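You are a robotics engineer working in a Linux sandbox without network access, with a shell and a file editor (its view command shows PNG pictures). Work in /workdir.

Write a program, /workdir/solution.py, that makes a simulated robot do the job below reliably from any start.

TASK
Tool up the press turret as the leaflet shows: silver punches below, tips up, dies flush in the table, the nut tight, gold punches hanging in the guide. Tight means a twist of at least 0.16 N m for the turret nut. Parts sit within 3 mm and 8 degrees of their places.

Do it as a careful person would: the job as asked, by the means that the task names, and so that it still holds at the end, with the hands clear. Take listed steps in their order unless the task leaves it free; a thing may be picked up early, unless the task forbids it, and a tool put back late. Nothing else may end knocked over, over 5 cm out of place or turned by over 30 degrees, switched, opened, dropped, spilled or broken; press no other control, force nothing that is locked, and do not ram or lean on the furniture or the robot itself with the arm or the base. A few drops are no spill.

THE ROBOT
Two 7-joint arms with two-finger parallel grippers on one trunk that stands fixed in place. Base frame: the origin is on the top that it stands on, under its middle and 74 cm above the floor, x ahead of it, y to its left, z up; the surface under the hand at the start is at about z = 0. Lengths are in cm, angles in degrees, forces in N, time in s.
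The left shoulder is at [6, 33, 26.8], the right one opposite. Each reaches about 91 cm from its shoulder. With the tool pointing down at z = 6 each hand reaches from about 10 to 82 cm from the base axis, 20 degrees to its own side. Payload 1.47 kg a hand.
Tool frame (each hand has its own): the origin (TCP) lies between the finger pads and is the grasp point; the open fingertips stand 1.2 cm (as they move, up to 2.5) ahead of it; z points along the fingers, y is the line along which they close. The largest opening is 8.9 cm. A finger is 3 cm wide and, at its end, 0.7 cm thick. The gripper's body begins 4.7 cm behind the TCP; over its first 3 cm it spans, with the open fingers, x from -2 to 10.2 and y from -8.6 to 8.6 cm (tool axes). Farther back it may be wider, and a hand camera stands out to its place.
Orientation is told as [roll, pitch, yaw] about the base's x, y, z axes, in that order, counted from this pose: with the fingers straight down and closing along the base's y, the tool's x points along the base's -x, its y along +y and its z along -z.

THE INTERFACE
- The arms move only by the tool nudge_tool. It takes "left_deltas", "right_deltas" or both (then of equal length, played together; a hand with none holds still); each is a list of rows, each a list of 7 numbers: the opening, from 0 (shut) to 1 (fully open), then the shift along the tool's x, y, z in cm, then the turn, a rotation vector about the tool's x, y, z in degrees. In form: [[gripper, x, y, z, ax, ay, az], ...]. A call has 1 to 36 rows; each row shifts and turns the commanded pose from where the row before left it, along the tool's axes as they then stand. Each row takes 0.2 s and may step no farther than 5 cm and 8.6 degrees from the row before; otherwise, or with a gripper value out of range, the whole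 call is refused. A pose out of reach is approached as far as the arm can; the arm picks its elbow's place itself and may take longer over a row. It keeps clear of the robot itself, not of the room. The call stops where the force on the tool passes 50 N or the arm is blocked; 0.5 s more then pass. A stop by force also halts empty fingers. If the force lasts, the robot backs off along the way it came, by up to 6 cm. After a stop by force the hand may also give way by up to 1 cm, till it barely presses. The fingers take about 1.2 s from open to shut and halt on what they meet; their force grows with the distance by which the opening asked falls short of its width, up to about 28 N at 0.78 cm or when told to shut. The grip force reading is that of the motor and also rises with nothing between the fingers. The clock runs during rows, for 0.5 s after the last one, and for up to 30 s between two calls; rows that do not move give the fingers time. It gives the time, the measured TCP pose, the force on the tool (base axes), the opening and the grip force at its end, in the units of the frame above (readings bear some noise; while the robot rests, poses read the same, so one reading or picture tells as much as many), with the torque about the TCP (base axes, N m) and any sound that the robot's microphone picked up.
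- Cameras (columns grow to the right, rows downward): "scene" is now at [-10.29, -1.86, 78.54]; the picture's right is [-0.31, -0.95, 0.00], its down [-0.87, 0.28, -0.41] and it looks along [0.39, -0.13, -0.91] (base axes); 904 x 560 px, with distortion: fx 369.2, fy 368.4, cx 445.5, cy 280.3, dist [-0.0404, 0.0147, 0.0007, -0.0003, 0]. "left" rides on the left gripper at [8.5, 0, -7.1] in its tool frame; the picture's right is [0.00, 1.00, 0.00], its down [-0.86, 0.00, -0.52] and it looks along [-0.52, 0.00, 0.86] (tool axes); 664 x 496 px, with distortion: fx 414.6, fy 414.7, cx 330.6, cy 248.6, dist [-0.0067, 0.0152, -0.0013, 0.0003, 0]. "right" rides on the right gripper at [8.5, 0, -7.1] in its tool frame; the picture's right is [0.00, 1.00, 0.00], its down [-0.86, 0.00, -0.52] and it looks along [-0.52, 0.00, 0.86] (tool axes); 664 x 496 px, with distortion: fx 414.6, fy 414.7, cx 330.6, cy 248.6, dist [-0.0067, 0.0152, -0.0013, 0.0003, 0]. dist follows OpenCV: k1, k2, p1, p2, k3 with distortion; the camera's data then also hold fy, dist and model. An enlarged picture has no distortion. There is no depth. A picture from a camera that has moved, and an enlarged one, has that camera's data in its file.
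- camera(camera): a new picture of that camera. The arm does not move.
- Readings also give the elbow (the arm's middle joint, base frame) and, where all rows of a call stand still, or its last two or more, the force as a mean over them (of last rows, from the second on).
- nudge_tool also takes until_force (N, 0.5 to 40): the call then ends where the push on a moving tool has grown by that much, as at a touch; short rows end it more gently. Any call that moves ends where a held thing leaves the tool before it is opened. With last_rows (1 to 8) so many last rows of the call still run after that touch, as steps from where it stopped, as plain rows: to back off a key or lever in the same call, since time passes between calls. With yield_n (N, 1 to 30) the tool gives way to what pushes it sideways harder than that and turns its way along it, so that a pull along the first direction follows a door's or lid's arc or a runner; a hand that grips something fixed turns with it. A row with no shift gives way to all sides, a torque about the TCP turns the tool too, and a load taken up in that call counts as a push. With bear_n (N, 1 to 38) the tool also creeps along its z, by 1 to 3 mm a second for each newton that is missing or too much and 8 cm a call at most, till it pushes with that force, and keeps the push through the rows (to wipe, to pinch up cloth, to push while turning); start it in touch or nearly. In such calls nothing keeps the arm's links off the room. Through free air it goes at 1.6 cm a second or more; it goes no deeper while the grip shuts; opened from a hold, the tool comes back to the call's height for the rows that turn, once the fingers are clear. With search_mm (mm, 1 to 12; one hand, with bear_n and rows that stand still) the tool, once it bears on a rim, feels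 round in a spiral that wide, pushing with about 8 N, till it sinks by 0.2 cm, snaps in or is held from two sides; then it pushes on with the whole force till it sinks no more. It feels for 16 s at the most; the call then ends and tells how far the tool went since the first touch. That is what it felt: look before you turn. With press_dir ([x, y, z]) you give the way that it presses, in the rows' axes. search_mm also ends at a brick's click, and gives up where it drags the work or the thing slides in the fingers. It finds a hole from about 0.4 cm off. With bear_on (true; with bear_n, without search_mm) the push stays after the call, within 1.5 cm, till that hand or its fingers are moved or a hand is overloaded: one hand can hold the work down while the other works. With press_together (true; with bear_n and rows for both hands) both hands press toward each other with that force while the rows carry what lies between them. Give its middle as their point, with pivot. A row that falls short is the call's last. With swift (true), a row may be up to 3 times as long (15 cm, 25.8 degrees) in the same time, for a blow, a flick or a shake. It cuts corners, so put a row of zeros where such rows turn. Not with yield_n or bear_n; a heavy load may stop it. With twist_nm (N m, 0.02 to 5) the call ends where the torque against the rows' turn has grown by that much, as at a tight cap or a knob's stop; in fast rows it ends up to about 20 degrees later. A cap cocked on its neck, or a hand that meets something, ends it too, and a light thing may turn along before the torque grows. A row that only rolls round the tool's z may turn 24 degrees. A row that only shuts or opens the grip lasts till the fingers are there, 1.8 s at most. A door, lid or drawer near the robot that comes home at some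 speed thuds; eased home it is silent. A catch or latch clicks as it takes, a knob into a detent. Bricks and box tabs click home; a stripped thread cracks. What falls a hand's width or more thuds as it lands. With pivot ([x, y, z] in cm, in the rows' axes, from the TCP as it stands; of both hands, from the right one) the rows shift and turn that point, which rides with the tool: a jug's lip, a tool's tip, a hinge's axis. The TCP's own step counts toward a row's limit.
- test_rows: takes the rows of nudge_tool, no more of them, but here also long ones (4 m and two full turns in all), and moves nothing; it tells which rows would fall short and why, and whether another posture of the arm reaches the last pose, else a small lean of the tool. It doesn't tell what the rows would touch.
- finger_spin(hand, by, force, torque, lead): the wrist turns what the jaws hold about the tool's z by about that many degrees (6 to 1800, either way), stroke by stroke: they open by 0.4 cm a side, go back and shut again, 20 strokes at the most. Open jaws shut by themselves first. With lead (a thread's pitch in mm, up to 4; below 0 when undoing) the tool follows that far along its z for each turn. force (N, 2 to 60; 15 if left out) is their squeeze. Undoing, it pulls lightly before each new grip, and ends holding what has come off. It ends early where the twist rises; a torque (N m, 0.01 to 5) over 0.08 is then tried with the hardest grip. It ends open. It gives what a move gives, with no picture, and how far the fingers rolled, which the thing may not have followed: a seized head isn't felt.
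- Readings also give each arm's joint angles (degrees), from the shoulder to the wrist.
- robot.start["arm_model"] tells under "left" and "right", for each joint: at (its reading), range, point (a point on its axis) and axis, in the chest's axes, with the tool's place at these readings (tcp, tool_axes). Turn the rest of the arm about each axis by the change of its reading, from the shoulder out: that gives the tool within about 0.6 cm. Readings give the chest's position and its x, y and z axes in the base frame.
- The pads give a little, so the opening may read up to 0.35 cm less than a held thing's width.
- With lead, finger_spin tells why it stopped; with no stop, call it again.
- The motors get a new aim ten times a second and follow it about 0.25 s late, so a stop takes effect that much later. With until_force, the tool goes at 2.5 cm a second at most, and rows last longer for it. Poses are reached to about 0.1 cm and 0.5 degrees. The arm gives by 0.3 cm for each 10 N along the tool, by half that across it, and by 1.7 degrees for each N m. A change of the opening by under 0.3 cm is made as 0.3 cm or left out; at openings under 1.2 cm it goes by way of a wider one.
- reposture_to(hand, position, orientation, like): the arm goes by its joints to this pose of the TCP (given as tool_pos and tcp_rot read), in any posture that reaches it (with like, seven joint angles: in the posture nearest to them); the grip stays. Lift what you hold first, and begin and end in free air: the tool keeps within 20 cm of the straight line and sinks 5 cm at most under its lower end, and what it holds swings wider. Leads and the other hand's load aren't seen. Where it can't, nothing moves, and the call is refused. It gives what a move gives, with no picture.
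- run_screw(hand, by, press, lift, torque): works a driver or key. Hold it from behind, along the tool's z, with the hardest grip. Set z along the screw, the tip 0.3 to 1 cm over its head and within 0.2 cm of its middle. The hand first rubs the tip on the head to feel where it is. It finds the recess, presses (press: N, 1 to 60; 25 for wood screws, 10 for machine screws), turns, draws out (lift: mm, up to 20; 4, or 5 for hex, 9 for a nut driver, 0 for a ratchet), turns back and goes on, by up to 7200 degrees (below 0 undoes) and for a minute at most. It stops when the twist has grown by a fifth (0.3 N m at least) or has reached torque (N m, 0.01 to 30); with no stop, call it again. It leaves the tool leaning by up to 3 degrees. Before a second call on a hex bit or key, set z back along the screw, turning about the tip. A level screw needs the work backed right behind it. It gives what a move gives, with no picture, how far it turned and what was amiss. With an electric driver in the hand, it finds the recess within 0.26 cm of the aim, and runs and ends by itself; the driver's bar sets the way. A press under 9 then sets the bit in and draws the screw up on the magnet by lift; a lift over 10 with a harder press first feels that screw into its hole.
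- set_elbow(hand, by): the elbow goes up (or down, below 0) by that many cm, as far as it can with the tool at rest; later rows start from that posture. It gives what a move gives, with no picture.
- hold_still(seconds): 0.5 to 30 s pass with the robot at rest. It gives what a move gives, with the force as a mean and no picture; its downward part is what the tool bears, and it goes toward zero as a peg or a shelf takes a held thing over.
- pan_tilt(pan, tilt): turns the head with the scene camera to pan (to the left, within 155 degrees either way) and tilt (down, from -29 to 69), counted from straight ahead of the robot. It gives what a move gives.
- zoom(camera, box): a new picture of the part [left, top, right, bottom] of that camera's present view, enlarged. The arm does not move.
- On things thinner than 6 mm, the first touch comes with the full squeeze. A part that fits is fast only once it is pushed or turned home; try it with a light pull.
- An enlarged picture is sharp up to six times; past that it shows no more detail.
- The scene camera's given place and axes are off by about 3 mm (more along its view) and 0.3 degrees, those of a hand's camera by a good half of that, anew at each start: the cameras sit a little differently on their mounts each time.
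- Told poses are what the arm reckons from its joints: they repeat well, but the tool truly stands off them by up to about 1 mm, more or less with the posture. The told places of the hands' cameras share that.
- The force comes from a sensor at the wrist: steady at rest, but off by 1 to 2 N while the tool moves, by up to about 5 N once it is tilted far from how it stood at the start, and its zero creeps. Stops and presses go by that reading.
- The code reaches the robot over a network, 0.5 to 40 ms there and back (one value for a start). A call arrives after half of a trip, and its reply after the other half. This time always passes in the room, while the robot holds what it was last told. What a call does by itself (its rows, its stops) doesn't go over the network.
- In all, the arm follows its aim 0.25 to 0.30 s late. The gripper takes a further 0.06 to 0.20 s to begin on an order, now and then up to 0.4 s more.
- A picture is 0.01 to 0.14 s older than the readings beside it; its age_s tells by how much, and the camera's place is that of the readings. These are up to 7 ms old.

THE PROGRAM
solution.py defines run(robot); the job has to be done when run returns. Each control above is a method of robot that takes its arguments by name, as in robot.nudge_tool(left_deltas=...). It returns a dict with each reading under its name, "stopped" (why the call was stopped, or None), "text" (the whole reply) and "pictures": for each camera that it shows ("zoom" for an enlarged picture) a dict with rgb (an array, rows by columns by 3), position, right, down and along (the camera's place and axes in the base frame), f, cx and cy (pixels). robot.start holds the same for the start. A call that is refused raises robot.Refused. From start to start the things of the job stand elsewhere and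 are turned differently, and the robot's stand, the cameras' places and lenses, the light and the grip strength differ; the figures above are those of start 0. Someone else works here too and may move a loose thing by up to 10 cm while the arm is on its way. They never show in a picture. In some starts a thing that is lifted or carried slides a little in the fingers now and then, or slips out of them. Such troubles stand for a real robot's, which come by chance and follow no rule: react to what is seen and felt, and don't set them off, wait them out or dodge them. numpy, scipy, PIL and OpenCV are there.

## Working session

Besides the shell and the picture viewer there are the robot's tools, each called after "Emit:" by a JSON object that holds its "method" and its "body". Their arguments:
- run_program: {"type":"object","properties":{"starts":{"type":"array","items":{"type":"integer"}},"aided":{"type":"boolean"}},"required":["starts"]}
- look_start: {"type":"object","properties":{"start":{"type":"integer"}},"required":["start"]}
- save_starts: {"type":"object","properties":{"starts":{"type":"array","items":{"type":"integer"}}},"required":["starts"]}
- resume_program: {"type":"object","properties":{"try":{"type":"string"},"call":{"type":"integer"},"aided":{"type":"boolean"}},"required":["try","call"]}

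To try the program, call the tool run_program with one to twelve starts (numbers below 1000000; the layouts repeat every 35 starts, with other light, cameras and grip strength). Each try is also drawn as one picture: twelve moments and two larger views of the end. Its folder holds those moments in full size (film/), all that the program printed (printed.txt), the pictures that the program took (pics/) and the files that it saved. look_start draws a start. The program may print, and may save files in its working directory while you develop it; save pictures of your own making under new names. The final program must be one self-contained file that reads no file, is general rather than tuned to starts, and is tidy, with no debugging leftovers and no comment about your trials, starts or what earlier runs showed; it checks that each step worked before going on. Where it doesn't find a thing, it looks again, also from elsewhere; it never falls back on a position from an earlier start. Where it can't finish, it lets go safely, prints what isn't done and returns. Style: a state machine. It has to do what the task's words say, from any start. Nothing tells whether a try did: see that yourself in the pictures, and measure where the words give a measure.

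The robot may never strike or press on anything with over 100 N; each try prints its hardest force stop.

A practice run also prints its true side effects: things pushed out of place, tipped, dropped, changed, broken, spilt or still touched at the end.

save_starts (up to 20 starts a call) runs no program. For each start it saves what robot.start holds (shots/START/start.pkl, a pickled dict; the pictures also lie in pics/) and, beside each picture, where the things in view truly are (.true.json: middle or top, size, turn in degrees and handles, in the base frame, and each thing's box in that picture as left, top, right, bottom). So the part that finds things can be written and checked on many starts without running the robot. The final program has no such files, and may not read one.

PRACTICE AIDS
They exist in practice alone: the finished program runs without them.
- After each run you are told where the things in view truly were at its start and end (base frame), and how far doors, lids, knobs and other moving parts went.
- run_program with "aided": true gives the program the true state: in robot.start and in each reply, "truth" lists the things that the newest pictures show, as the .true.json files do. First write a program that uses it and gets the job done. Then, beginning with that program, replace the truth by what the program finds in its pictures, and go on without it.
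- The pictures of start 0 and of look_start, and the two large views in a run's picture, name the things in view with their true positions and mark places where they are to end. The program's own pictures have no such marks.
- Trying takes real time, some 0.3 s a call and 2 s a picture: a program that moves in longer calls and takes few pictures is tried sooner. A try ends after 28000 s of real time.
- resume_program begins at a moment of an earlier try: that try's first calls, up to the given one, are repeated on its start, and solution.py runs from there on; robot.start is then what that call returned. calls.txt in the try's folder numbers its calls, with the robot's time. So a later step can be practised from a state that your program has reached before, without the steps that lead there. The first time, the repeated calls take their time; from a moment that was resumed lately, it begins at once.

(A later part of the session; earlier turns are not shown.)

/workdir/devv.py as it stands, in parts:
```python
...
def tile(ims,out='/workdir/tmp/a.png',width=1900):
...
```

Emit:
{"method": "run_program", "body": {"starts": [145,151,155,159,166,172]}}

```text
start 145: the program ran to its end; ended at 1546 s after 1145 calls; force stops 0; side effects: none; picture: runs/049_start145/film.png
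truly, at the start (base frame, cm): die table middle [37.4, -26.5, 4.4], turned -90.0 degrees; punch guide middle [37.4, -40.2, 2.6], turned -90.0 degrees; lower punch middle [34.7, -9.2, 4.2], turned 0.0 degrees; turret die middle [45.2, -10.5, 1.2], turned 90.0 degrees; upper punch middle [25.1, 0.6, 4.2], turned -124.0 degrees; lower punch middle [19.8, -26.0, 4.2], turned 62.0 degrees; turret die middle [43.9, -1.0, 1.3], turned -6.0 degrees; upper punch middle [34.5, -2.8, 4.2], turned 4.0 degrees; lower punch middle [23.4, 13.2, 4.2], turned -22.0 degrees; turret die middle [39.0, -18.5, 1.7], turned 170.0 degrees; upper punch middle [25.9, -35.5, 4.2], turned -114.0 degrees; lower punch middle [35.4, 14.9, 4.2], turned -27.0 degrees; turret die middle [43.9, 19.9, 1.3], turned -55.0 degrees; upper punch middle [34.1, -15.6, 4.2], turned 13.0 degrees; lower punch middle [23.6, 20.2, 4.2], turned 15.0 degrees; turret die middle [42.5, 11.0, 1.7], turned -146.0 degrees
truly, at the end (base frame, cm): die table middle [25.5, -13.0, 10.2], turned -91.0 degrees; punch guide middle [25.5, -13.0, 15.6], turned 54.0 degrees; turret die middle [29.0, -14.2, 8.7], turned -146.0 degrees; upper punch middle [23.3, -10.0, 13.4], turned -72.0 degrees; turret die middle [27.7, -10.0, 8.7], turned -140.0 degrees; upper punch middle [22.0, -14.1, 13.4], turned 5.0 degrees; turret die middle [25.5, -16.7, 8.7], turned 114.0 degrees; upper punch middle [27.7, -10.0, 13.4], turned -110.0 degrees; lower punch middle [22.0, -14.1, 5.8], turned -145.0 degrees; turret die middle [23.3, -10.0, 8.7], turned 72.0 degrees; upper punch middle [25.5, -16.7, 13.4], turned -49.0 degrees; turret die middle [22.0, -14.1, 8.7], turned -17.0 degrees; upper punch middle [29.0, -14.1, 13.4], turned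 156.0 degrees; turret nut middle [25.5, -13.0, 18.3], turned -45.0 degrees
The turret is tooled up.

start 151: the program ran to its end; ended at 1642 s after 1150 calls; force stops 0; side effects: none; picture: runs/049_start151/film.png
truly, at the start (base frame, cm): die table middle [40.4, -17.4, 4.4], turned 106.0 degrees; punch guide middle [37.4, -40.2, 2.6], turned -90.0 degrees; lower punch middle [28.2, -35.8, 4.2], turned 0.0 degrees; turret die middle [21.2, 8.9, 1.7], turned 58.0 degrees; upper punch middle [26.1, -23.4, 4.2], turned 167.0 degrees; lower punch middle [34.3, -7.2, 4.2], turned -99.0 degrees; turret die middle [41.6, 6.2, 1.7], turned 167.0 degrees; lower punch middle [32.1, 3.8, 4.2], turned 103.0 degrees; turret die middle [37.0, -3.1, 1.7], turned -118.0 degrees; upper punch middle [23.7, -1.8, 4.2], turned -24.0 degrees; lower punch middle [42.4, -4.1, 4.2], turned -81.0 degrees; turret die middle [41.4, 13.9, 1.7], turned 20.0 degrees; upper punch middle [23.1, -27.7, 4.2], turned 49.0 degrees; lower punch middle [26.9, 24.5, 0.8], turned -173.0 degrees; turret die middle [37.2, 6.1, 1.7], turned 135.0 degrees; upper punch middle [27.0, -46.4, 4.2], turned -81.0 degrees
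truly, at the end (base frame, cm): die table middle [25.5, -13.0, 10.2], turned 126.0 degrees; punch guide middle [25.5, -13.0, 15.6], turned -17.0 degrees; turret die middle [29.0, -14.1, 8.7], turned 80.0 degrees; upper punch middle [23.2, -10.0, 13.4], turned -135.0 degrees; lower punch middle [25.5, -16.6, 5.8], turned -165.0 degrees; turret die middle [23.3, -10.0, 8.7], turned 93.0 degrees; upper punch middle [29.1, -14.1, 13.4], turned 92.0 degrees; turret die middle [27.6, -10.0, 8.7], turned -20.0 degrees; upper punch middle [22.0, -14.2, 13.4], turned -80.0 degrees; lower punch middle [22.0, -14.1, 5.8], turned 44.0 degrees; turret die middle [22.0, -14.1, 8.7], turned -178.0 degrees; upper punch middle [27.7, -10.0, 13.4], turned 89.0 degrees; lower punch middle [29.0, -14.1, 5.8], turned -158.0 degrees; turret die middle [25.5, -16.6, 8.7], turned -167.0 degrees; upper punch middle [25.6, -16.7, 13.4], turned -136.0 degrees; turret nut middle [25.5, -13.0, 18.3], turned -165.0 degrees
take: the fingers missed the lower punch
The turret is tooled up.

start 155: the program ran to its end; ended at 1479 s after 1039 calls; force stops 0; side effects: none; picture: runs/049_start155/film.png
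truly, at the start (base frame, cm): die table middle [37.4, -26.5, 4.4], turned -90.0 degrees; punch guide middle [37.4, -40.2, 2.6], turned -90.0 degrees; lower punch middle [25.6, -0.5, 4.2], turned 38.0 degrees; turret die middle [45.3, -3.3, 1.2], turned -92.0 degrees; lower punch middle [19.4, -4.0, 4.2], turned -47.0 degrees; turret die middle [36.2, 7.0, 1.7], turned -97.0 degrees; upper punch middle [34.7, -17.0, 4.2], turned 61.0 degrees; lower punch middle [30.4, 4.3, 4.2], turned 30.0 degrees; turret die middle [35.7, 16.1, 1.7], turned 6.0 degrees; upper punch middle [26.3, -32.0, 4.2], turned 174.0 degrees; lower punch middle [39.9, 20.4, 4.2], turned 22.0 degrees; turret die middle [23.5, 6.5, 1.7], turned -72.0 degrees; upper punch middle [20.6, -30.0, 4.2], turned 176.0 degrees; lower punch middle [27.9, 27.9, 3.4], turned 97.0 degrees; turret die middle [41.2, -7.5, 1.7], turned -1.0 degrees; turret nut middle [41.3, -14.0, 1.7], turned -180.0 degrees
truly, at the end (base frame, cm): die table middle [25.5, -13.0, 10.2], turned -162.0 degrees; punch guide middle [25.5, -13.0, 15.6], turned -18.0 degrees; turret die middle [29.0, -14.1, 8.7], turned 106.0 degrees; upper punch middle [27.7, -9.9, 13.4], turned -129.0 degrees; turret die middle [25.5, -16.7, 8.7], turned -12.0 degrees; upper punch middle [22.0, -14.1, 13.4], turned 120.0 degrees; lower punch middle [27.6, -10.0, 5.8], turned 155.0 degrees; turret die middle [22.0, -14.1, 8.7], turned -176.0 degrees; upper punch middle [23.4, -10.0, 13.4], turned 112.0 degrees; lower punch middle [23.3, -10.0, 5.8], turned 98.0 degrees; turret die middle [27.7, -10.0, 8.7], turned -1.0 degrees; upper punch middle [25.6, -16.7, 13.4], turned 72.0 degrees; turret die middle [23.4, -10.0, 8.7], turned -144.0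 degrees; upper punch middle [29.1, -14.1, 13.4], turned 91.0 degrees; turret nut middle [25.5, -13.0, 18.3], turned -125.0 degrees
The turret is tooled up.

start 159: the program ran to its end; ended at 1392 s after 979 calls; force stops 0; side effects: none; picture: runs/049_start159/film.png
truly, at the start (base frame, cm): die table middle [40.3, -25.3, 4.4], turned -69.0 degrees; punch guide middle [37.4, -40.2, 2.6], turned -90.0 degrees; lower punch middle [24.0, -3.4, 4.2], turned -58.0 degrees; turret die middle [40.1, 21.9, 1.3], turned -58.0 degrees; upper punch middle [25.6, -33.7, 4.2], turned 86.0 degrees; lower punch middle [22.0, -27.4, 4.2], turned 25.0 degrees; turret die middle [23.5, 7.7, 1.7], turned 99.0 degrees; upper punch middle [33.4, -2.4, 4.2], turned -27.0 degrees; lower punch middle [32.6, 9.2, 4.2], turned 142.0 degrees; turret die middle [19.4, 3.1, 1.7], turned -130.0 degrees; lower punch middle [38.2, 3.1, 4.2], turned -112.0 degrees; turret die middle [41.4, 11.6, 1.7], turned 162.0 degrees; lower punch middle [31.7, 16.5, 4.2], turned 103.0 degrees; turret die middle [40.8, -8.3, 1.7], turned -96.0 degrees; turret nut middle [38.5, -13.0, 1.7], turned -90.0 degrees; turret leaflet middle [58.3, -13.9, 13.3], turned -90.0 degrees
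truly, at the end (base frame, cm): die table middle [25.5, -13.0, 10.2], turned -19.0 degrees; punch guide middle [25.5, -13.0, 15.6], turned -17.0 degrees; lower punch middle [29.0, -14.1, 5.8], turned 121.0 degrees; turret die middle [29.0, -14.1, 8.7], turned 12.0 degrees; upper punch middle [23.3, -10.1, 13.4], turned -15.0 degrees; turret die middle [27.7, -10.0, 8.7], turned -179.0 degrees; upper punch middle [22.0, -14.2, 13.4], turned -27.0 degrees; lower punch middle [25.4, -16.7, 5.8], turned 17.0 degrees; turret die middle [22.0, -14.1, 8.7], turned -166.0 degrees; upper punch middle [25.6, -16.7, 13.4], turned 86.0 degrees; turret die middle [25.5, -16.7, 8.7], turned 62.0 degrees; upper punch middle [29.1, -14.1, 13.4], turned -133.0 degrees; lower punch middle [22.0, -14.1, 5.8], turned -83.0 degrees; turret die middle [23.4, -9.9, 8.7], turned 138.0 degrees; upper punch middle [27.7, -10.0, 13.4], turned -90.0 degrees; turret nut middle [25.5, -13.0, 18.3], turned -32.0 degrees
The turret is tooled up.

start 166: the program ran to its end; ended at 1517 s after 1143 calls; force stops 0; side effects: none; picture: runs/049_start166/film.png
truly, at the start (base frame, cm): die table middle [39.7, -22.1, 4.4], turned -45.0 degrees; punch guide middle [37.0, -44.7, 2.6], turned -157.0 degrees; lower punch middle [24.1, 0.5, 4.2], turned -172.0 degrees; turret die middle [38.6, 10.4, 1.7], turned 24.0 degrees; upper punch middle [28.4, 0.2, 4.2], turned -9.0 degrees; lower punch middle [20.4, -26.3, 4.2], turned -68.0 degrees; turret die middle [41.3, -7.6, 1.7], turned -23.0 degrees; upper punch middle [36.5, -8.7, 4.2], turned -61.0 degrees; lower punch middle [25.1, 8.3, 4.2], turned 163.0 degrees; turret die middle [38.2, 3.1, 1.7], turned 156.0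 degrees; upper punch middle [26.5, -29.8, 4.2], turned 115.0 degrees; lower punch middle [34.2, 12.6, 4.2], turned -163.0 degrees; turret die middle [44.0, 6.0, 1.3], turned -144.0 degrees; lower punch middle [19.5, 15.7, 4.2], turned -105.0 degrees; turret die middle [33.4, 3.3, 1.7], turned -21.0 degrees; turret nut middle [42.6, 16.7, 1.7], turned -85.0 degrees
truly, at the end (base frame, cm): die table middle [25.5, -13.0, 10.2], turned -90.0 degrees; punch guide middle [25.5, -13.0, 15.6], turned -89.0 degrees; turret die middle [22.0, -14.1, 8.7], turned -102.0 degrees; upper punch middle [22.0, -14.3, 13.4], turned 7.0 degrees; turret die middle [27.7, -10.0, 8.7], turned 0.0 degrees; upper punch middle [23.3, -10.1, 13.4], turned 42.0 degrees; turret die middle [23.3, -10.0, 8.7], turned -97.0 degrees; upper punch middle [25.5, -16.7, 13.4], turned 44.0 degrees; turret die middle [29.1, -14.1, 8.7], turned 12.0 degrees; upper punch middle [29.1, -14.1, 13.4], turned 145.0 degrees; upper punch middle [27.7, -10.0, 13.4], turned -146.0 degrees; turret nut middle [25.5, -13.0, 18.3], turned -129.0 degrees
take: the left hand did not get through: stopped in row 3 (left hand): the held thing left the tool; the commanded pose is now the measured one
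The turret is tooled up.

start 172: the program ran to its end; ended at 1471 s after 1042 calls; force stops 0; side effects: none; picture: runs/049_start172/film.png
truly, at the start (base frame, cm): die table middle [37.4, -26.5, 4.4], turned -90.0 degrees; punch guide middle [37.4, -40.2, 2.6], turned -90.0 degrees; lower punch middle [33.4, -0.6, 4.2], turned -51.0 degrees; turret die middle [19.8, 7.3, 1.7], turned 51.0 degrees; upper punch middle [26.3, -21.9, 4.2], turned 83.0 degrees; lower punch middle [21.2, 1.5, 4.2], turned 83.0 degrees; turret die middle [19.0, 13.5, 1.7], turned -109.0 degrees; upper punch middle [26.8, -1.7, 4.2], turned -32.0 degrees; lower punch middle [42.8, -3.4, 4.2], turned 52.0 degrees; turret die middle [39.2, -18.4, 1.7], turned 98.0 degrees; upper punch middle [23.9, -26.0, 4.2], turned -149.0 degrees; lower punch middle [38.0, -9.4, 4.2], turned -66.0 degrees; turret die middle [33.4, 5.9, 1.7], turned 166.0 degrees; lower punch middle [28.0, 25.4, 3.4], turned 73.0 degrees; turret die middle [35.6, 13.1, 1.7], turned -61.0 degrees; turret nut middle [43.9, -16.7, 1.3], turned 8.0 degrees
truly, at the end (base frame, cm): die table middle [25.5, -12.9, 10.2], turned -90.0 degrees; punch guide middle [25.5, -13.0, 15.6], turned -18.0 degrees; turret die middle [27.7, -9.9, 8.7], turned 156.0 degrees; upper punch middle [25.6, -16.7, 13.4], turned 80.0 degrees; turret die middle [29.0, -14.1, 8.7], turned 124.0 degrees; upper punch middle [22.0, -14.1, 13.4], turned -67.0 degrees; turret die middle [22.0, -14.1, 8.7], turned 95.0 degrees; upper punch middle [23.4, -9.9, 13.4], turned -99.0 degrees; upper punch middle [27.7, -9.9, 13.4], turned -171.0 degrees; turret die middle [23.4, -10.0, 8.7], turned 135.0 degrees; upper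 punch middle [29.0, -14.1, 13.4], turned 60.0 degrees; turret nut middle [25.5, -13.0, 18.3], turned -67.0 degrees
take: the fingers missed the nut
The turret is tooled up.
```

```bash
cd /workdir && cmp solution.py lib.py && echo same && python3 ends.py 049 && for d in runs/049_*; do echo "== $d"; cat $d/printed.txt; ls $d; done; cat ends.py
```

```text
same
== runs/049_start145
The turret is tooled up.
calls.txt
film
film.png
pics
printed.txt
solution.py
== runs/049_start151
take: the fingers missed the lower punch
The turret is tooled up.
calls.txt
film
film.png
pics
printed.txt
solution.py
== runs/049_start155
The turret is tooled up.
calls.txt
film
film.png
pics
printed.txt
solution.py
== runs/049_start159
The turret is tooled up.
calls.txt
film
film.png
pics
printed.txt
solution.py
== runs/049_start166
take: the left hand did not get through: stopped in row 3 (left hand): the held thing left the tool; the commanded pose is now the measured one
The turret is tooled up.
calls.txt
film
film.png
pics
printed.txt
solution.py
== runs/049_start172
take: the fingers missed the nut
The turret is tooled up.
calls.txt
film
film.png
pics
printed.txt
solution.py
import sys,glob
from devv import *
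ims=[]
for d in sorted(glob.glob(f'/workdir/runs/{sys.argv[1]}_start*')):
    fs=sorted(glob.glob(d+'/film/*.png'))
    a=cv2.imread(fs[1])[60:380,80:600,::-1].copy(); b=cv2.imread(fs[-1])[60:380,80:600,::-1].copy()
    z=sorted(glob.glob(d+'/pics/*_zoom.png'),key=lambda f:int(f.split('/')[-1].split('_')[0]))[-1]
    c=cv2.resize(cv2.imread(z)[...,::-1],(427,320),interpolation=cv2.INTER_AREA)
    cv2.putText(a,d.split('_')[-1],(4,22),0,0.8,(255,0,0),2); ims+= [a,b,c]
tile(ims,width=1480)
```

View /workdir/tmp/a.png

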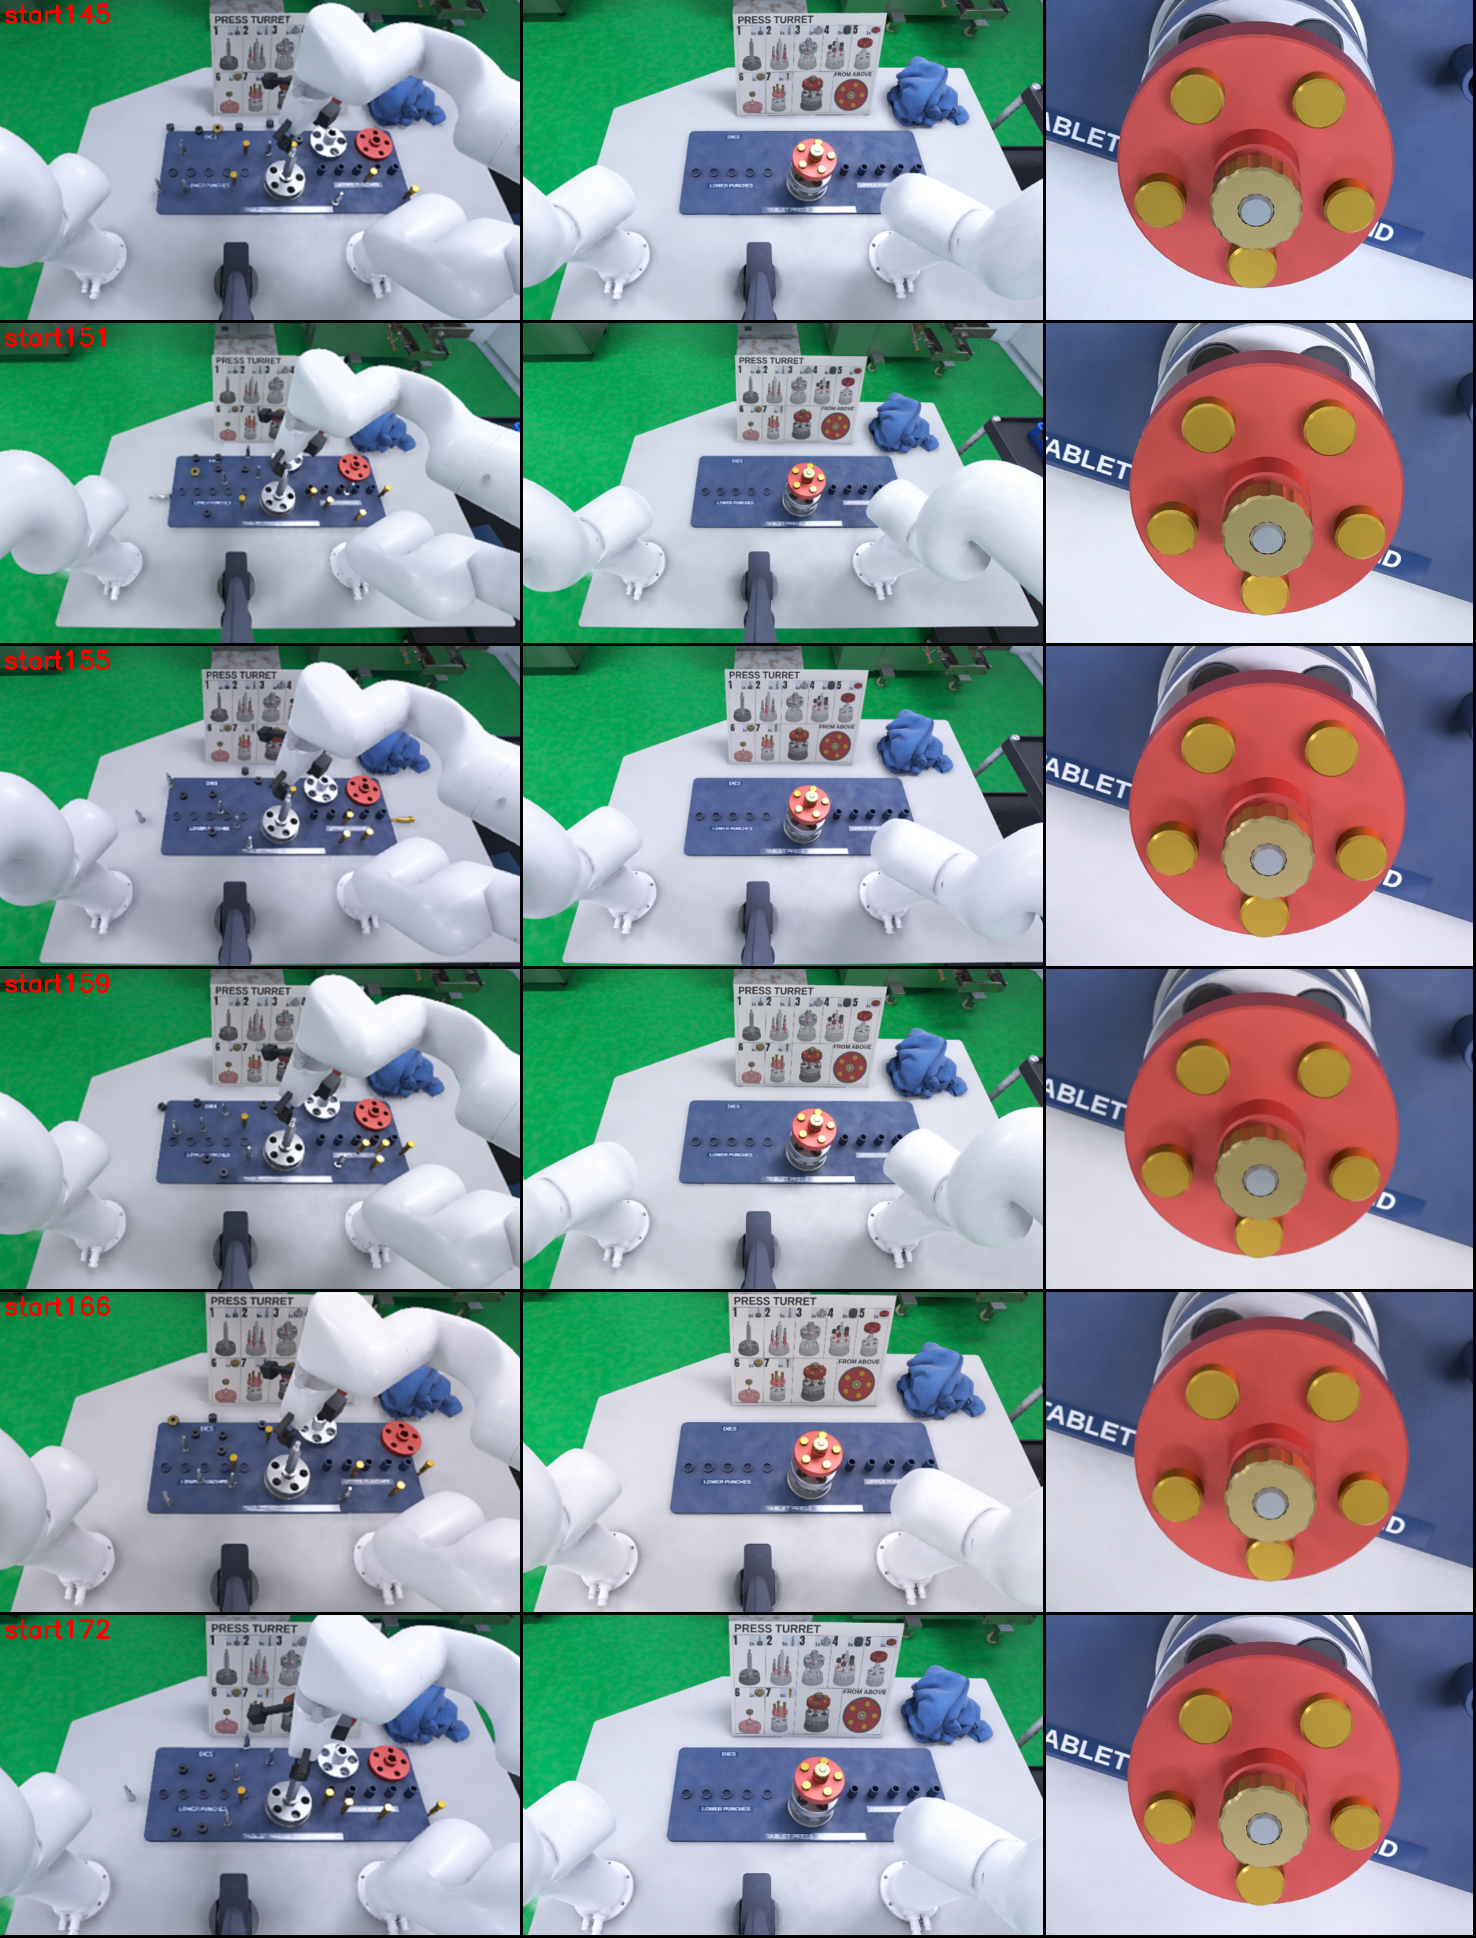

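```bash
cd /workdir && ls runs/049_start172/film && head -5 runs/049_start172/calls.txt | cut -c1-300; for d in runs/048_* runs/049_*; do echo "== $d"; grep -n -i "finger_spin" $d/calls.txt | cut -c1-330 | tail -2; done; echo; for d in runs/048_* runs/049_*; do echo "== $d"; cat $d/printed.txt; grep -n -i -E "thud|left the tool|crack|blocked" $d/calls.txt | cut -c1-260 | head; done
```

```text
00_0s.png
01_47s.png
02_81s.png
03_130s.png
04_224s.png
05_345s.png
06_474s.png
07_654s.png
08_809s.png
09_995s.png
10_1212s.png
11_1471s.png
1 1.2 s nudge_tool
2 2.0 s nudge_tool
3 5.6 s reposture_to
4 9.1 s reposture_to
5 10.3 s pan_tilt
== runs/048_start117
824:824 1183.3 s finger_spin
825:825 1220.8 s finger_spin
== runs/048_start123
834:834 1185.5 s finger_spin
835:835 1223.8 s finger_spin
== runs/048_start129
1175:1175 1582.0 s finger_spin
1176:1176 1620.1 s finger_spin
== runs/048_start133
936:936 1342.7 s finger_spin
937:937 1381.2 s finger_spin
== runs/048_start143
1173:1173 1624.1 s finger_spin
1174:1174 1662.1 s finger_spin
== runs/048_start86
952:952 1292.2 s finger_spin
953:953 1330.4 s finger_spin
== runs/049_start145
926:926 1248.1 s finger_spin
927:927 1286.5 s finger_spin
== runs/049_start151
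915:915 1316.7 s finger_spin
916:916 1356.7 s finger_spin
== runs/049_start155
762:762 1089.4 s finger_spin
763:763 1129.0 s finger_spin
== runs/049_start159
731:731 1050.4 s finger_spin
732:732 1088.9 s finger_spin
== runs/049_start166
776:776 1061.6 s finger_spin
777:777 1101.0 s finger_spin
== runs/049_start172
817:817 1150.1 s finger_spin
818:818 1188.9 s finger_spin

== runs/048_start117
The turret is tooled up.
== runs/048_start123
The turret is tooled up.
== runs/048_start129
set_aside: the right hand did not get through: stopped in row 4 (right hand): the held thing left the tool; the commanded pose is now the measured one
carry: the right hand did not get through: stopped in row 3 (right hand): the held thing left the tool; the commanded pose is now the measured one
The turret is tooled up.
== runs/048_start133
The turret is tooled up.
== runs/048_start143
line_up: the lower punch has left its place between the fingers
set_aside: the lower punch did not stay where it was put
The turret is tooled up.
== runs/048_start86
The turret is tooled up.
== runs/049_start145
The turret is tooled up.
== runs/049_start151
take: the fingers missed the lower punch
The turret is tooled up.
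== runs/049_start155
The turret is tooled up.
== runs/049_start159
The turret is tooled up.
== runs/049_start166
take: the left hand did not get through: stopped in row 3 (left hand): the held thing left the tool; the commanded pose is now the measured one
The turret is tooled up.
== runs/049_start172
take: the fingers missed the nut
The turret is tooled up.
```

View /workdir/runs/049_start172/film.png

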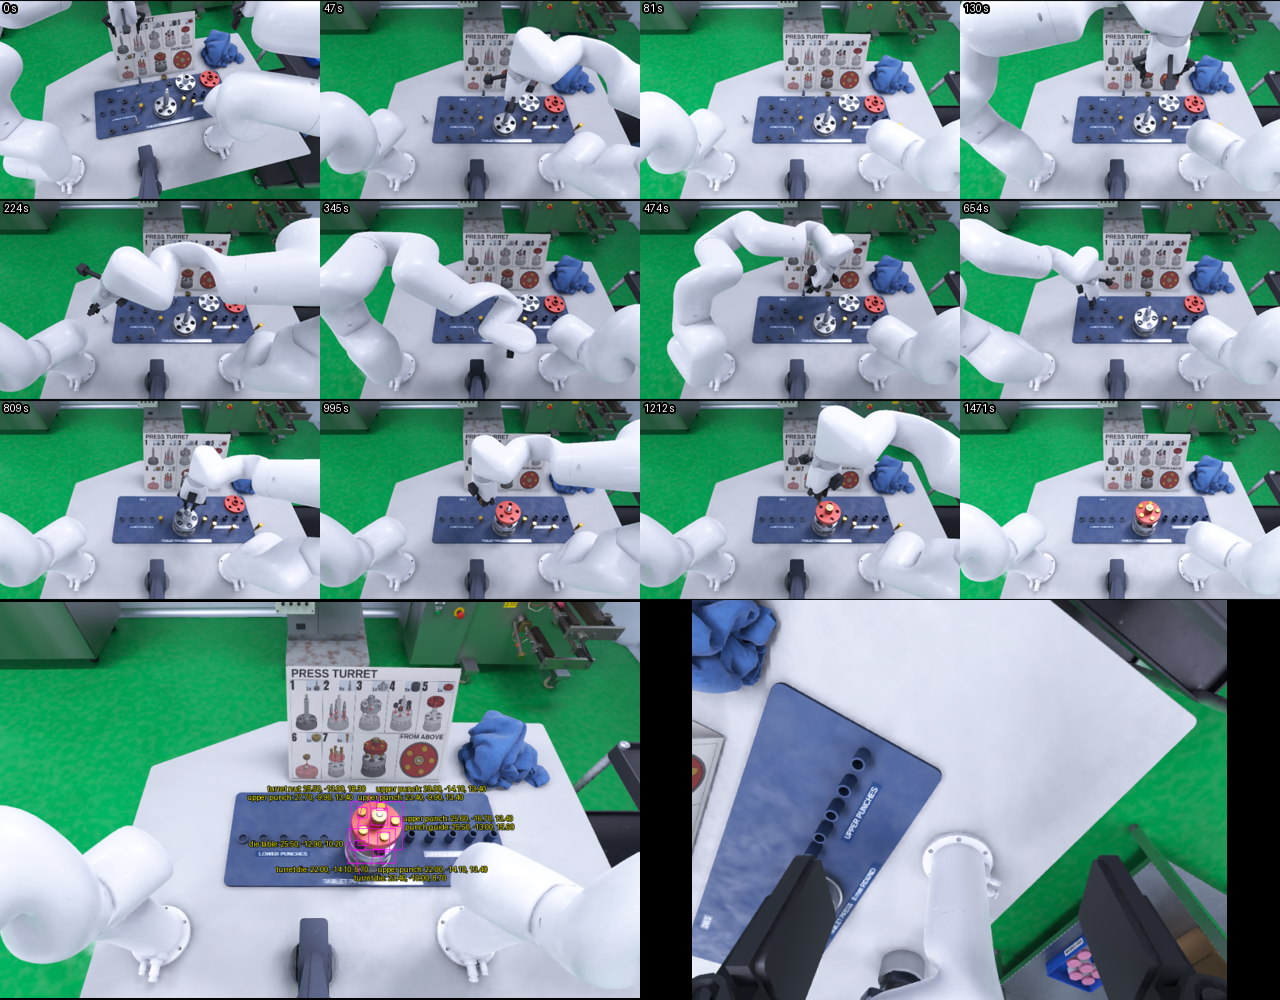

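```bash
cd /workdir && cat src/pa_job.py | sed -n 1,420p
```

```text
# ---------------------------------------------------------------------------------------------------------------------
# The job, as a state machine: each state is a method that returns the next one
# ---------------------------------------------------------------------------------------------------------------------

MOST_SETBACKS = 36
MOST_SEARCHES = 6                                       # in a row, without getting hold of a part
SEATED = 0.3                                            # a part counts as seated up to this far over its seat
THREAD_PITCH, THREAD_LENGTH = 1.75, 1.3                 # mm, cm
TIGHT = 0.26                                            # N m, with a reserve over the 0.16 that are asked for


class Job:
    def __init__(self, robot):
        self.robot, self.rig = robot, Rig(robot)
        self.room, self.planner = self.rig.room, Planner(self.rig)
        self.plans = []                                 # (picking, tilts to set the part down with, or None to seat it)
        self.picking = self.tilts = None
        self.held = None                                # the part in the hand, with its pose in the tool's frame
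        self.seat = self.goal = None                    # its seat in the receiver's frame, and as the hand's camera sees it
        self.calibrated, self.confirmed = [], None
        self.nut_tight = False
        self.shaken = False                             # whether things may have moved since they were last looked at
        self.surveys = self.searches = self.setbacks = self.tries = 0

    @property
    def hand(self):
        return self.rig.working

    @property
    def kind(self):
        return KINDS[self.picking.thing.shape]

    @property
    def due(self):
        """The kind of part whose turn it is."""
        return KINDS.get(next(iter(self.to_fit()), None))

    def to_fit(self):
        """How many parts of each shape are not in the turret yet, in the leaflet's order."""
        return collections.Counter({kind.shape: len(kind.spots) for kind in LEAFLET_ORDER}) - collections.Counter(
            thing.shape for thing in self.room.fitted)

    def step(self, state):
        try:
            return state()
        except (Setback, self.robot.Refused, ValueError, cv2.error) as setback:
            print(f"{state.__name__}: {setback}")
            self.setbacks, self.shaken = self.setbacks + 1, True
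            if state == self.give_up:
                return self.report
            return self.recover if self.setbacks <= MOST_SETBACKS else self.give_up

    # ----- getting to know the room

    def prepare(self):
        self.rig.unfold()
        find_fixtures(self.rig, (0, -15, 15)[int(self.setbacks) % 3])
        return self.calibrate

    def calibrate(self):
        for hand in self.rig.hands[::-1]:
            if hand not in self.calibrated:
                calibrate(self.rig, hand, not self.calibrated)
                self.calibrated.append(hand)
        return self.search

    def search(self):
        """Finds all loose parts anew; where some stay unseen, it looks on the turret and from other places."""
        if self.searches >= MOST_SEARCHES:
            return self.give_up
        room, self.searches = self.room, self.searches + 1
        known, room.loose = room.loose, []
        for _ in range(2):
            self.surveys += 1
            views = survey(self.rig, self.surveys - 1)
            if follow_turret(self.rig, views, room.top_disc()) and self.due:
                room.fitted = [thing for thing in room.fitted if thing.shape is not self.due.shape]
                self.search_turret()
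            missing = spot_parts(self.rig, views, self.to_fit(), known)
            if self.picking and self.due and self.due.shape in missing:
                if self.due.shape in DISC_TOPS:
                    follow_turret(self.rig, views, Thing(self.due.shape, raised(room.hub.pose, self.due.seat)))
                self.search_turret()
            if len(room.loose) >= sum(self.to_fit().values()):
                break
        self.shaken = False
        return self.choose

    def look_round_turret(self, kind, point, radius):
        views = self.rig.look_round(point, radius, slope=24)
        if kind.spots is STATIONS:
            register(self.planner.receiver(kind), [[view] for view in views])
        return views

    def search_turret(self):
        """A part that has left the fingers may have fallen into a seat or onto the turret."""
        kind, room = self.due, self.room
        point = placed(room.hub.pose, (*room.hub.pose[:2, 3], room.floor(room.hub.middle)))[:3, 3]
        views = self.look_round_turret(kind, point + 2 * Z, 8.0)
        count = len(room.fitted) + len(room.loose)
        for spot in self.planner.free_spots(kind):
            thing, height = over_seat(kind, self.planner.receiver(kind).pose @ shift(spot + kind.seat * Z), views)
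            if thing and not any(overlap(thing, other) for other in room.loose):
                (room.fitted if height < SEATED and kind.shape is not NUT else room.loose).append(thing)
        if len(room.fitted) + len(room.loose) == count:
            room.loose += filter(None, [part_near(room, views, point, 6.0, [kind.shape])])

    # ----- taking a part

    def choose(self):
        if self.shaken:
            return self.search
        if self.due is None:
            return self.inspect
        shape = self.due.shape
        things = [thing for thing in self.room.loose if thing.shape is shape]
        if not things:
            raise Setback(f"no {shape.name} is to be seen")
        if shape is NUT and flat_distance(things[0].middle, self.room.hub.middle) < 0.5:
            return self.regrip_nut
        self.plans = self.planner.plans(things)
        if not self.plans:
            for hand in self.rig.hands:
                hand.barred.clear()
            self.room.doubted += [thing.middle for thing in things]
            raise Setback(f"there is no room to take a {shape.name}")
        return self.approach

    def approach(self):
        for self.picking, self.tilts in self.plans:
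            hand = self.picking.hand
            self.rig.use(hand)
            hand.opening = self.picking.opening
            with contextlib.suppress(NoWay):
                self.rig.travel(hand, self.picking.hover(), onward=[self.picking.tool])
                return self.sight
        self.setbacks += 0.25
        return self.choose if self.setbacks <= MOST_SETBACKS else self.give_up

    def sight(self):
        """Makes sure that the part is still there, and corrects the aim."""
        picking, thing, room = self.picking, self.picking.thing, self.room
        views = [self.hand.look(surroundings(thing.shape, thing.pose, 1.2))]
        prior, slack = thing.pose, (0.05, 0.05, 0.05, 1, 1, 2)
        height = room.height_over_floor(thing.shape, aligned(prior, Z))
        if lean(prior) < 3 and abs(height) < 0.3:
            prior, slack = raised(aligned(prior, Z), -height), (0.1, 0.1, 0.01, 0.1, 0.1, 2)
        poses = [prior @ turn(Z, spin) for spin in ([0] if thing.shape.round else range(-36, 36, 6))]
        seen = best_fit(thing.shape, poses, grid(0.6, 0.6, 0.06), 0.06, views, slack, starts=2)
        if seen.score > 0.33 and np.linalg.norm(turn_of(inverse(prior) @ seen.pose)) < 9:
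            picking.tool, thing.pose = seen.pose @ inverse(thing.pose) @ picking.tool, seen.pose
        elif thing is not self.confirmed:
            self.hand.rise()
            room.loose.remove(thing)
            self.confirmed = examine(self.rig, thing.middle, [thing.shape])
            if self.confirmed is None:
                raise Setback(f"the {thing.shape.name} is no longer where it was")
            room.loose.append(self.confirmed)
            return self.choose
        return self.take

    def bad_picking(self, complaint):
        self.hand.barred.append(self.picking.tool)
        self.room.doubted.append(self.picking.thing.middle)
        return Setback(complaint)

    def take(self):
        picking, hand, name = self.picking, self.hand, self.kind.shape.name
        hand.move(shift(-0.6 * way_in(picking.tool)) @ picking.hover(), pace=1.0, rest=0)
        if hand.feel(picking.tool, 6, pace=0.5):
            raise self.bad_picking(f"the fingers met something on their way to the {name}")
        hand.settle(picking.tool, 0.1)
        hand.grip(picking.width - 1.2 if picking.width > 4 else 0)
        if not hand.holds(picking.width, picking.least):
            hand.grip(picking.opening)
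            raise self.bad_picking(f"the fingers missed the {name}")
        self.room.loose.remove(picking.thing)
        self.searches = 0
        pose = inverse(hand.pose) @ picking.tool @ inverse(picking.grip)
        self.held, self.tries = Thing(self.kind.shape, pose if by_the_ends(picking.grip) else between_fingers(pose)), 0
        hand.move(raised(hand.pose, 1.5), pace=0.6, rest=0)
        return self.carry if self.tilts is None else self.set_aside

    # ----- seating it

    def carry(self):
        kind, hand, grip = self.kind, self.hand, inverse(self.held.pose)
        for spot in self.planner.free_spots(kind):
            for _, _, tool, self.seat in self.planner.seatings(kind, spot, grip, hand)[:3]:
                with contextlib.suppress(NoWay):
                    self.rig.travel(hand, raised(tool, kind.entry - kind.drop(grip) + HOVER), self.held, onward=[tool])
                    return self.line_up
        return self.set_aside

    def line_up(self):
        """Sees the part and its receiver in one picture, so that the arm's errors do not count."""
        kind, hand, held, receiver = self.kind, self.hand, self.held, self.planner.receiver(self.kind)
        self.tries += 1
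        if self.tries > 5:
            raise Setback(f"the {kind.shape.name} does not go in")
        if not hand.holds(kind.width):
            raise Setback(f"the {kind.shape.name} has left its place between the fingers")
        mouth = place(receiver.pose @ self.seat, kind.entry * Z) + 2.5 * np.vstack([np.eye(3), -np.eye(3)])
        views = [hand.look(np.vstack([surroundings(held.shape, hand.pose @ held.pose, 1.2), mouth]))]
        before, seen = held.pose, in_fingers(held, hand, views)
        if seen.score < 0.25:
            raise Setback(f"the {kind.shape.name} is not to be made out in the fingers")
        held.pose = inverse(hand.pose) @ seen.pose
        if np.linalg.norm(place(held.pose, held.shape.skin) - place(before, held.shape.skin), axis=1).max() > 0.45 * self.tries:
            return self.carry
        self.goal = receiver.pose @ self.seat
        if kind.spots is STATIONS:
            seen = fit(receiver.shape, receiver.pose, views, (0.08, 0.08, 0.02, 0.05, 0.05, 0.5), reaches=WIDE)
            if seen.score < 0.15 or seen.score < 0.35 and displacement(receiver.pose, seen.pose) > 0.3:
                raise Setback(f"the {receiver.shape.name} is not where it was")
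            self.goal = seen.pose @ self.seat
        return self.insert

    def over_goal(self, height):
        """The tool's pose with the held part this high over its seat."""
        return raised(self.goal, height) @ inverse(self.held.pose)

    def height(self):
        return (self.hand.pose @ self.held.pose)[2, 3] - self.goal[2, 3]

    def insert(self):
        """Comes down in stages, each of which makes up for what the joints' friction has left of the one before."""
        kind, hand = self.kind, self.hand
        drop = kind.drop(inverse(self.held.pose))
        far_enough = THREAD_LENGTH + 0.3 if kind.shape is NUT else max(drop + 0.25, 0.7)
        for height in (1.0, 0.6, 0.3):
            hand.move(self.over_goal(kind.entry + height), pace=0.5)
        if kind.entry < 3 or not hand.feel(self.over_goal(drop + 0.8), 14, pace=0.4):
            hand.feel(self.over_goal(drop or -0.1), 6 if kind.shape is NUT else 12, pace=0.15)
        if self.height() > far_enough and hand.holds(kind.width) and self.tries > 2:
            hand.play(hand.still(4), bear_n=12, search_mm=3, press_dir=(-hand.pose[2, :3]).tolist())
        if not hand.holds(kind.width):
            raise Setback(f"the {kind.shape.name} has slipped from the fingers")
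        if self.height() > far_enough:
            hand.move(raised(hand.pose, kind.entry + HOVER - self.height()), pace=0.8)
            return self.line_up
        return self.tighten if kind.shape is NUT else self.release

    def tighten(self):
        hand, start = self.hand, self.hand.pose[2, 3]
        self.held = None
        for _ in range(8):
            hand.note(self.robot.finger_spin(hand=hand.side, by=900, lead=THREAD_PITCH, torque=TIGHT))
            if hand.stopped or start - hand.pose[2, 3] > THREAD_LENGTH + 0.1:
                break
        self.nut_tight = "twist" in (hand.stopped or "")
        return self.release

    def regrip_nut(self):
        """Goes on with a nut that is on its stud.  One that has jammed short of its seat is first undone by a turn."""
        nut = next(thing for thing in self.room.loose if thing.shape is NUT)
        hand, kind = self.picking.hand, self.kind
        seatings = self.planner.seatings(kind, MIDDLE[0], self.picking.grip, hand)
        if not seatings:
            raise Setback("the hand does not get to the nut on its stud")
        _, _, tool, self.seat = seatings[0]
        self.goal = self.room.hub.pose @ self.seat
        height = nut.pose[2, 3] - self.goal[2, 3]
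        tool = raised(tool, height)
        self.rig.use(hand)
        hand.opening = kind.width + 2
        self.rig.travel(hand, raised(tool, 4), onward=[tool])
        if hand.feel(tool, 6):
            raise Setback("the fingers met something on their way to the nut")
        hand.settle(tool, 0.05)
        hand.grip(0)
        self.room.loose.remove(nut)
        if self.nut_tight and height > SEATED:
            hand.note(self.robot.finger_spin(hand=hand.side, by=-360, lead=-THREAD_PITCH, torque=2 * TIGHT))
        return self.tighten

    def let_go(self):
        hand = self.hand
        hand.grip(min(hand.width, self.picking.width) + RELEASE_GAP)
        self.held = None
        hand.move(shift(2.5 * way_in(hand.pose)) @ hand.pose, raised(hand.pose, 6), pace=1.2)

    def release(self):
        self.let_go()
        self.tries = 0
        return self.check

    def check(self):
        """Sees whether the part has gone home."""
        kind, seat = self.kind, self.planner.receiver(self.kind).pose @ self.seat
        thing, height = over_seat(kind, self.goal, [self.hand.look(surroundings(kind.shape, self.goal, 1.2))])
        if thing is None or height > SEATED:
            self.hand.rise()
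            views = self.look_round_turret(kind, Thing(kind.shape, seat).middle, kind.shape.radius + 4)
            thing, height = over_seat(kind, seat, views)
        if thing and height <= SEATED and (self.nut_tight or kind.shape is not NUT):
            self.room.fitted.append(Thing(kind.shape, seat @ turn(Z, turn_of(inverse(seat) @ thing.pose)[2])))
            self.planner.used.clear()
            return self.choose
        if thing and kind.shape is DIE and self.tries < 2:
            return self.press
        raise Setback(f"the {kind.shape.name} is not home")

    def press(self):
        """Pushes a die that has stuck on its way down flush, with the shut fingers."""
        hand, kind = self.picking.hand, self.kind
        tool = raised(self.goal @ self.picking.grip, kind.drop(self.picking.grip) - 0.15)
        self.tries += 1
        self.rig.use(hand)
        hand.opening = 0
        self.rig.travel(hand, raised(tool, 3))
        hand.feel(tool, 25, pace=0.15)
        hand.opening = kind.width + RELEASE_GAP
        hand.move(raised(tool, 6), pace=1.2, rest=3)
        return self.check

    # ----- putting it down, to take it better

    def set_aside(self):
        kind, hand, held, planner = self.kind, self.hand, self.held, self.planner
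        seen = in_fingers(held, hand, [hand.look(surroundings(held.shape, hand.pose @ held.pose, 2.5))],
                          1.2 if hand.holds(kind.width) else 3.6)
        if seen.score > 0.35:
            held.pose = inverse(hand.pose) @ seen.pose
        self.setbacks += 0.25
        finders = [planner.stagings] * (kind is self.due) + [planner.settings]
        choices = [self.tilts] * bool(self.tilts) + [tilts for tilts in kind.rests() if tilts != self.tilts]
        for tool, pose in itertools.chain(*(itertools.islice(find(kind, inverse(held.pose), hand, tilts), 5)
                                            for find in finders for tilts in choices)):
            with contextlib.suppress(NoWay):
                self.rig.travel(hand, raised(tool, 2.0 if seen.score > 0.35 else 5.0), held, onward=[tool])
                hand.feel(raised(tool, -0.6), 4, pace=0.12)
                self.let_go()
                hand.rise()
                planner.used.append(Thing(kind.shape, pose).middle)
                found = examine(self.rig, planner.used[-1], [kind.shape])
                if found is None:
                    raise Setback(f"the {kind.shape.name} did not stay where it was put")
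                self.room.loose.append(found)
                return self.choose if self.setbacks <= MOST_SETBACKS else self.give_up
        self.put_down()
        raise Setback(f"there was no good place for the {kind.shape.name}")

    def put_down(self):
        """Lowers the held part onto a free place, however it lies in the fingers."""
        hand = self.hand
        for tool in self.planner.plumb_poses(hand):
            with contextlib.suppress(NoWay):
                self.rig.travel(hand, raised(tool, 7), self.held, onward=[tool])
                break
        hand.feel(raised(hand.pose, -hand.pose[2, 3]), 5)
        self.let_go()

    # ----- troubles, and the end

    def still_held(self):
        """Whether the part is between the fingers at all, once these have come to rest."""
        if self.held:
            self.hand.grip(self.hand.opening)
            if not self.hand.holds(FULL_OPENING, 0.5):
                self.held = None
        return self.held is not None

    def recover(self):
        """Gets the hand free and empty, and then looks at everything anew."""
        hand = self.hand
        if len(self.calibrated) < 2:
            self.rig.working = None
            return self.prepare
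        if self.still_held():
            pose, hub = hand.pose @ self.held.pose, self.room.hub
            under = HUB.length + MAT_TOP if flat_distance(pose[:3, 3], hub.middle) < 2 else self.room.floor(pose[:3, 3])
            hand.feel(raised(hand.pose, max(0.5, under + 2 - self.held.shape.lowest(pose))), 20, pace=0.5)
        if self.still_held():
            self.tilts = None
            return self.set_aside
        if hand:
            hand.opening = max(hand.width, hand.opening)
            hand.rise()
        return self.search

    def inspect(self):
        """With the hands clear of it, the turret has to show the parts on its top in their seats."""
        self.hand.rise()
        views = self.look_round_turret(KINDS[UPPER], self.planner.receiver(KINDS[UPPER]).middle, 7.0)
        for fitted in [thing for thing in self.room.fitted if thing.shape is UPPER]:
            thing, height = over_seat(KINDS[UPPER], fitted.pose, views)
            if thing is None or height > SEATED:
                self.room.fitted.remove(fitted)
                raise Setback("an upper punch is not home")
        self.rig.use(None)
        return self.report

    def give_up(self):
        if self.still_held():
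            self.put_down()
        if self.hand:
            self.hand.rise()
        self.rig.use(None)
        return self.report

    def report(self):
        left = ", ".join(f"{count} x {shape.name}" for shape, count in self.to_fit().items())
        print(f"Not done: {left} not fitted." if left else "The turret is tooled up.")


def run(robot):
    job = Job(robot)
    state = job.prepare
    while state:
        state = job.step(state)
```

```bash
cd /workdir && ls runs/049_start172/pics | grep png | tr '\n' ' ' | cut -c1-5000; echo; cat runs/049_start172/pics/$(ls runs/049_start172/pics | grep zoom.json | tail -1)
```

```text
000_left.png 000_right.png 000_scene.png 007_zoom.png 008_zoom.png 025_zoom.png 035_zoom.png 039_zoom.png 049_zoom.png 067_zoom.png 072_zoom.png 1005_zoom.png 1013_zoom.png 1036_zoom.png 1053_zoom.png 105_zoom.png 1062_zoom.png 1079_zoom.png 1091_zoom.png 1096_zoom.png 113_zoom.png 118_zoom.png 126_zoom.png 134_zoom.png 140_zoom.png 169_zoom.png 170_zoom.png 171_zoom.png 172_zoom.png 186_zoom.png 187_zoom.png 188_zoom.png 189_zoom.png 194_zoom.png 195_zoom.png 196_zoom.png 197_zoom.png 203_zoom.png 204_zoom.png 205_zoom.png 206_zoom.png 211_zoom.png 212_zoom.png 213_zoom.png 214_zoom.png 223_zoom.png 224_zoom.png 225_zoom.png 226_zoom.png 234_zoom.png 245_zoom.png 250_zoom.png 273_zoom.png 295_zoom.png 303_zoom.png 311_zoom.png 324_zoom.png 331_zoom.png 341_zoom.png 378_zoom.png 385_zoom.png 410_zoom.png 422_zoom.png 429_zoom.png 438_zoom.png 455_zoom.png 461_zoom.png 468_zoom.png 478_zoom.png 488_zoom.png 496_zoom.png 510_zoom.png 521_zoom.png 529_zoom.png 536_zoom.png 547_zoom.png 554_zoom.png 562_zoom.png 577_zoom.png 584_zoom.png 592_zoom.png 604_zoom.png 611_zoom.png 618_zoom.png 630_zoom.png 637_zoom.png 665_zoom.png 679_zoom.png 686_zoom.png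 692_zoom.png 703_zoom.png 711_zoom.png 722_zoom.png 727_zoom.png 742_zoom.png 755_zoom.png 760_zoom.png 765_zoom.png 776_zoom.png 777_zoom.png 778_zoom.png 779_zoom.png 785_zoom.png 786_zoom.png 787_zoom.png 788_zoom.png 796_zoom.png 797_zoom.png 798_zoom.png 799_zoom.png 805_zoom.png 806_zoom.png 807_zoom.png 808_zoom.png 815_zoom.png 816_zoom.png 817_zoom.png 818_zoom.png 832_zoom.png 833_zoom.png 834_zoom.png 835_zoom.png 844_zoom.png 857_zoom.png 863_zoom.png 869_zoom.png 881_zoom.png 890_zoom.png 901_zoom.png 909_zoom.png 940_zoom.png 951_zoom.png 959_zoom.png 964_zoom.png 974_zoom.png 982_zoom.png 991_zoom.png 

{"position": [29.63, -26.69, 19.85], "right": [0.7498, -0.6617, 0.0025], "down": [-0.4641, -0.5233, 0.7147], "along": [-0.4717, -0.537, -0.6995], "f": 1018.3, "cx": 333.6, "cy": 431.3, "age_s": 0.069}
```

```bash
cd /workdir && cat > sheet.py <<'E'
import sys,glob
from devv import *
d,lo,hi=sys.argv[1],int(sys.argv[2]),int(sys.argv[3])
ims=[]
for f in sorted(glob.glob(f'/workdir/runs/{d}/pics/*_zoom.png'),key=lambda f:int(f.split('/')[-1].split('_')[0])):
    n=int(f.split('/')[-1].split('_')[0])
    if lo<=n<=hi:
        c=cv2.resize(cv2.imread(f)[...,::-1],(292,219),interpolation=cv2.INTER_AREA)
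        cv2.putText(c,str(n),(4,22),0,0.7,(255,0,0),2); ims.append(c)
tile(ims,width=1480)
E
python3 sheet.py 049_start172 455 765
```

```text
(no output)
```

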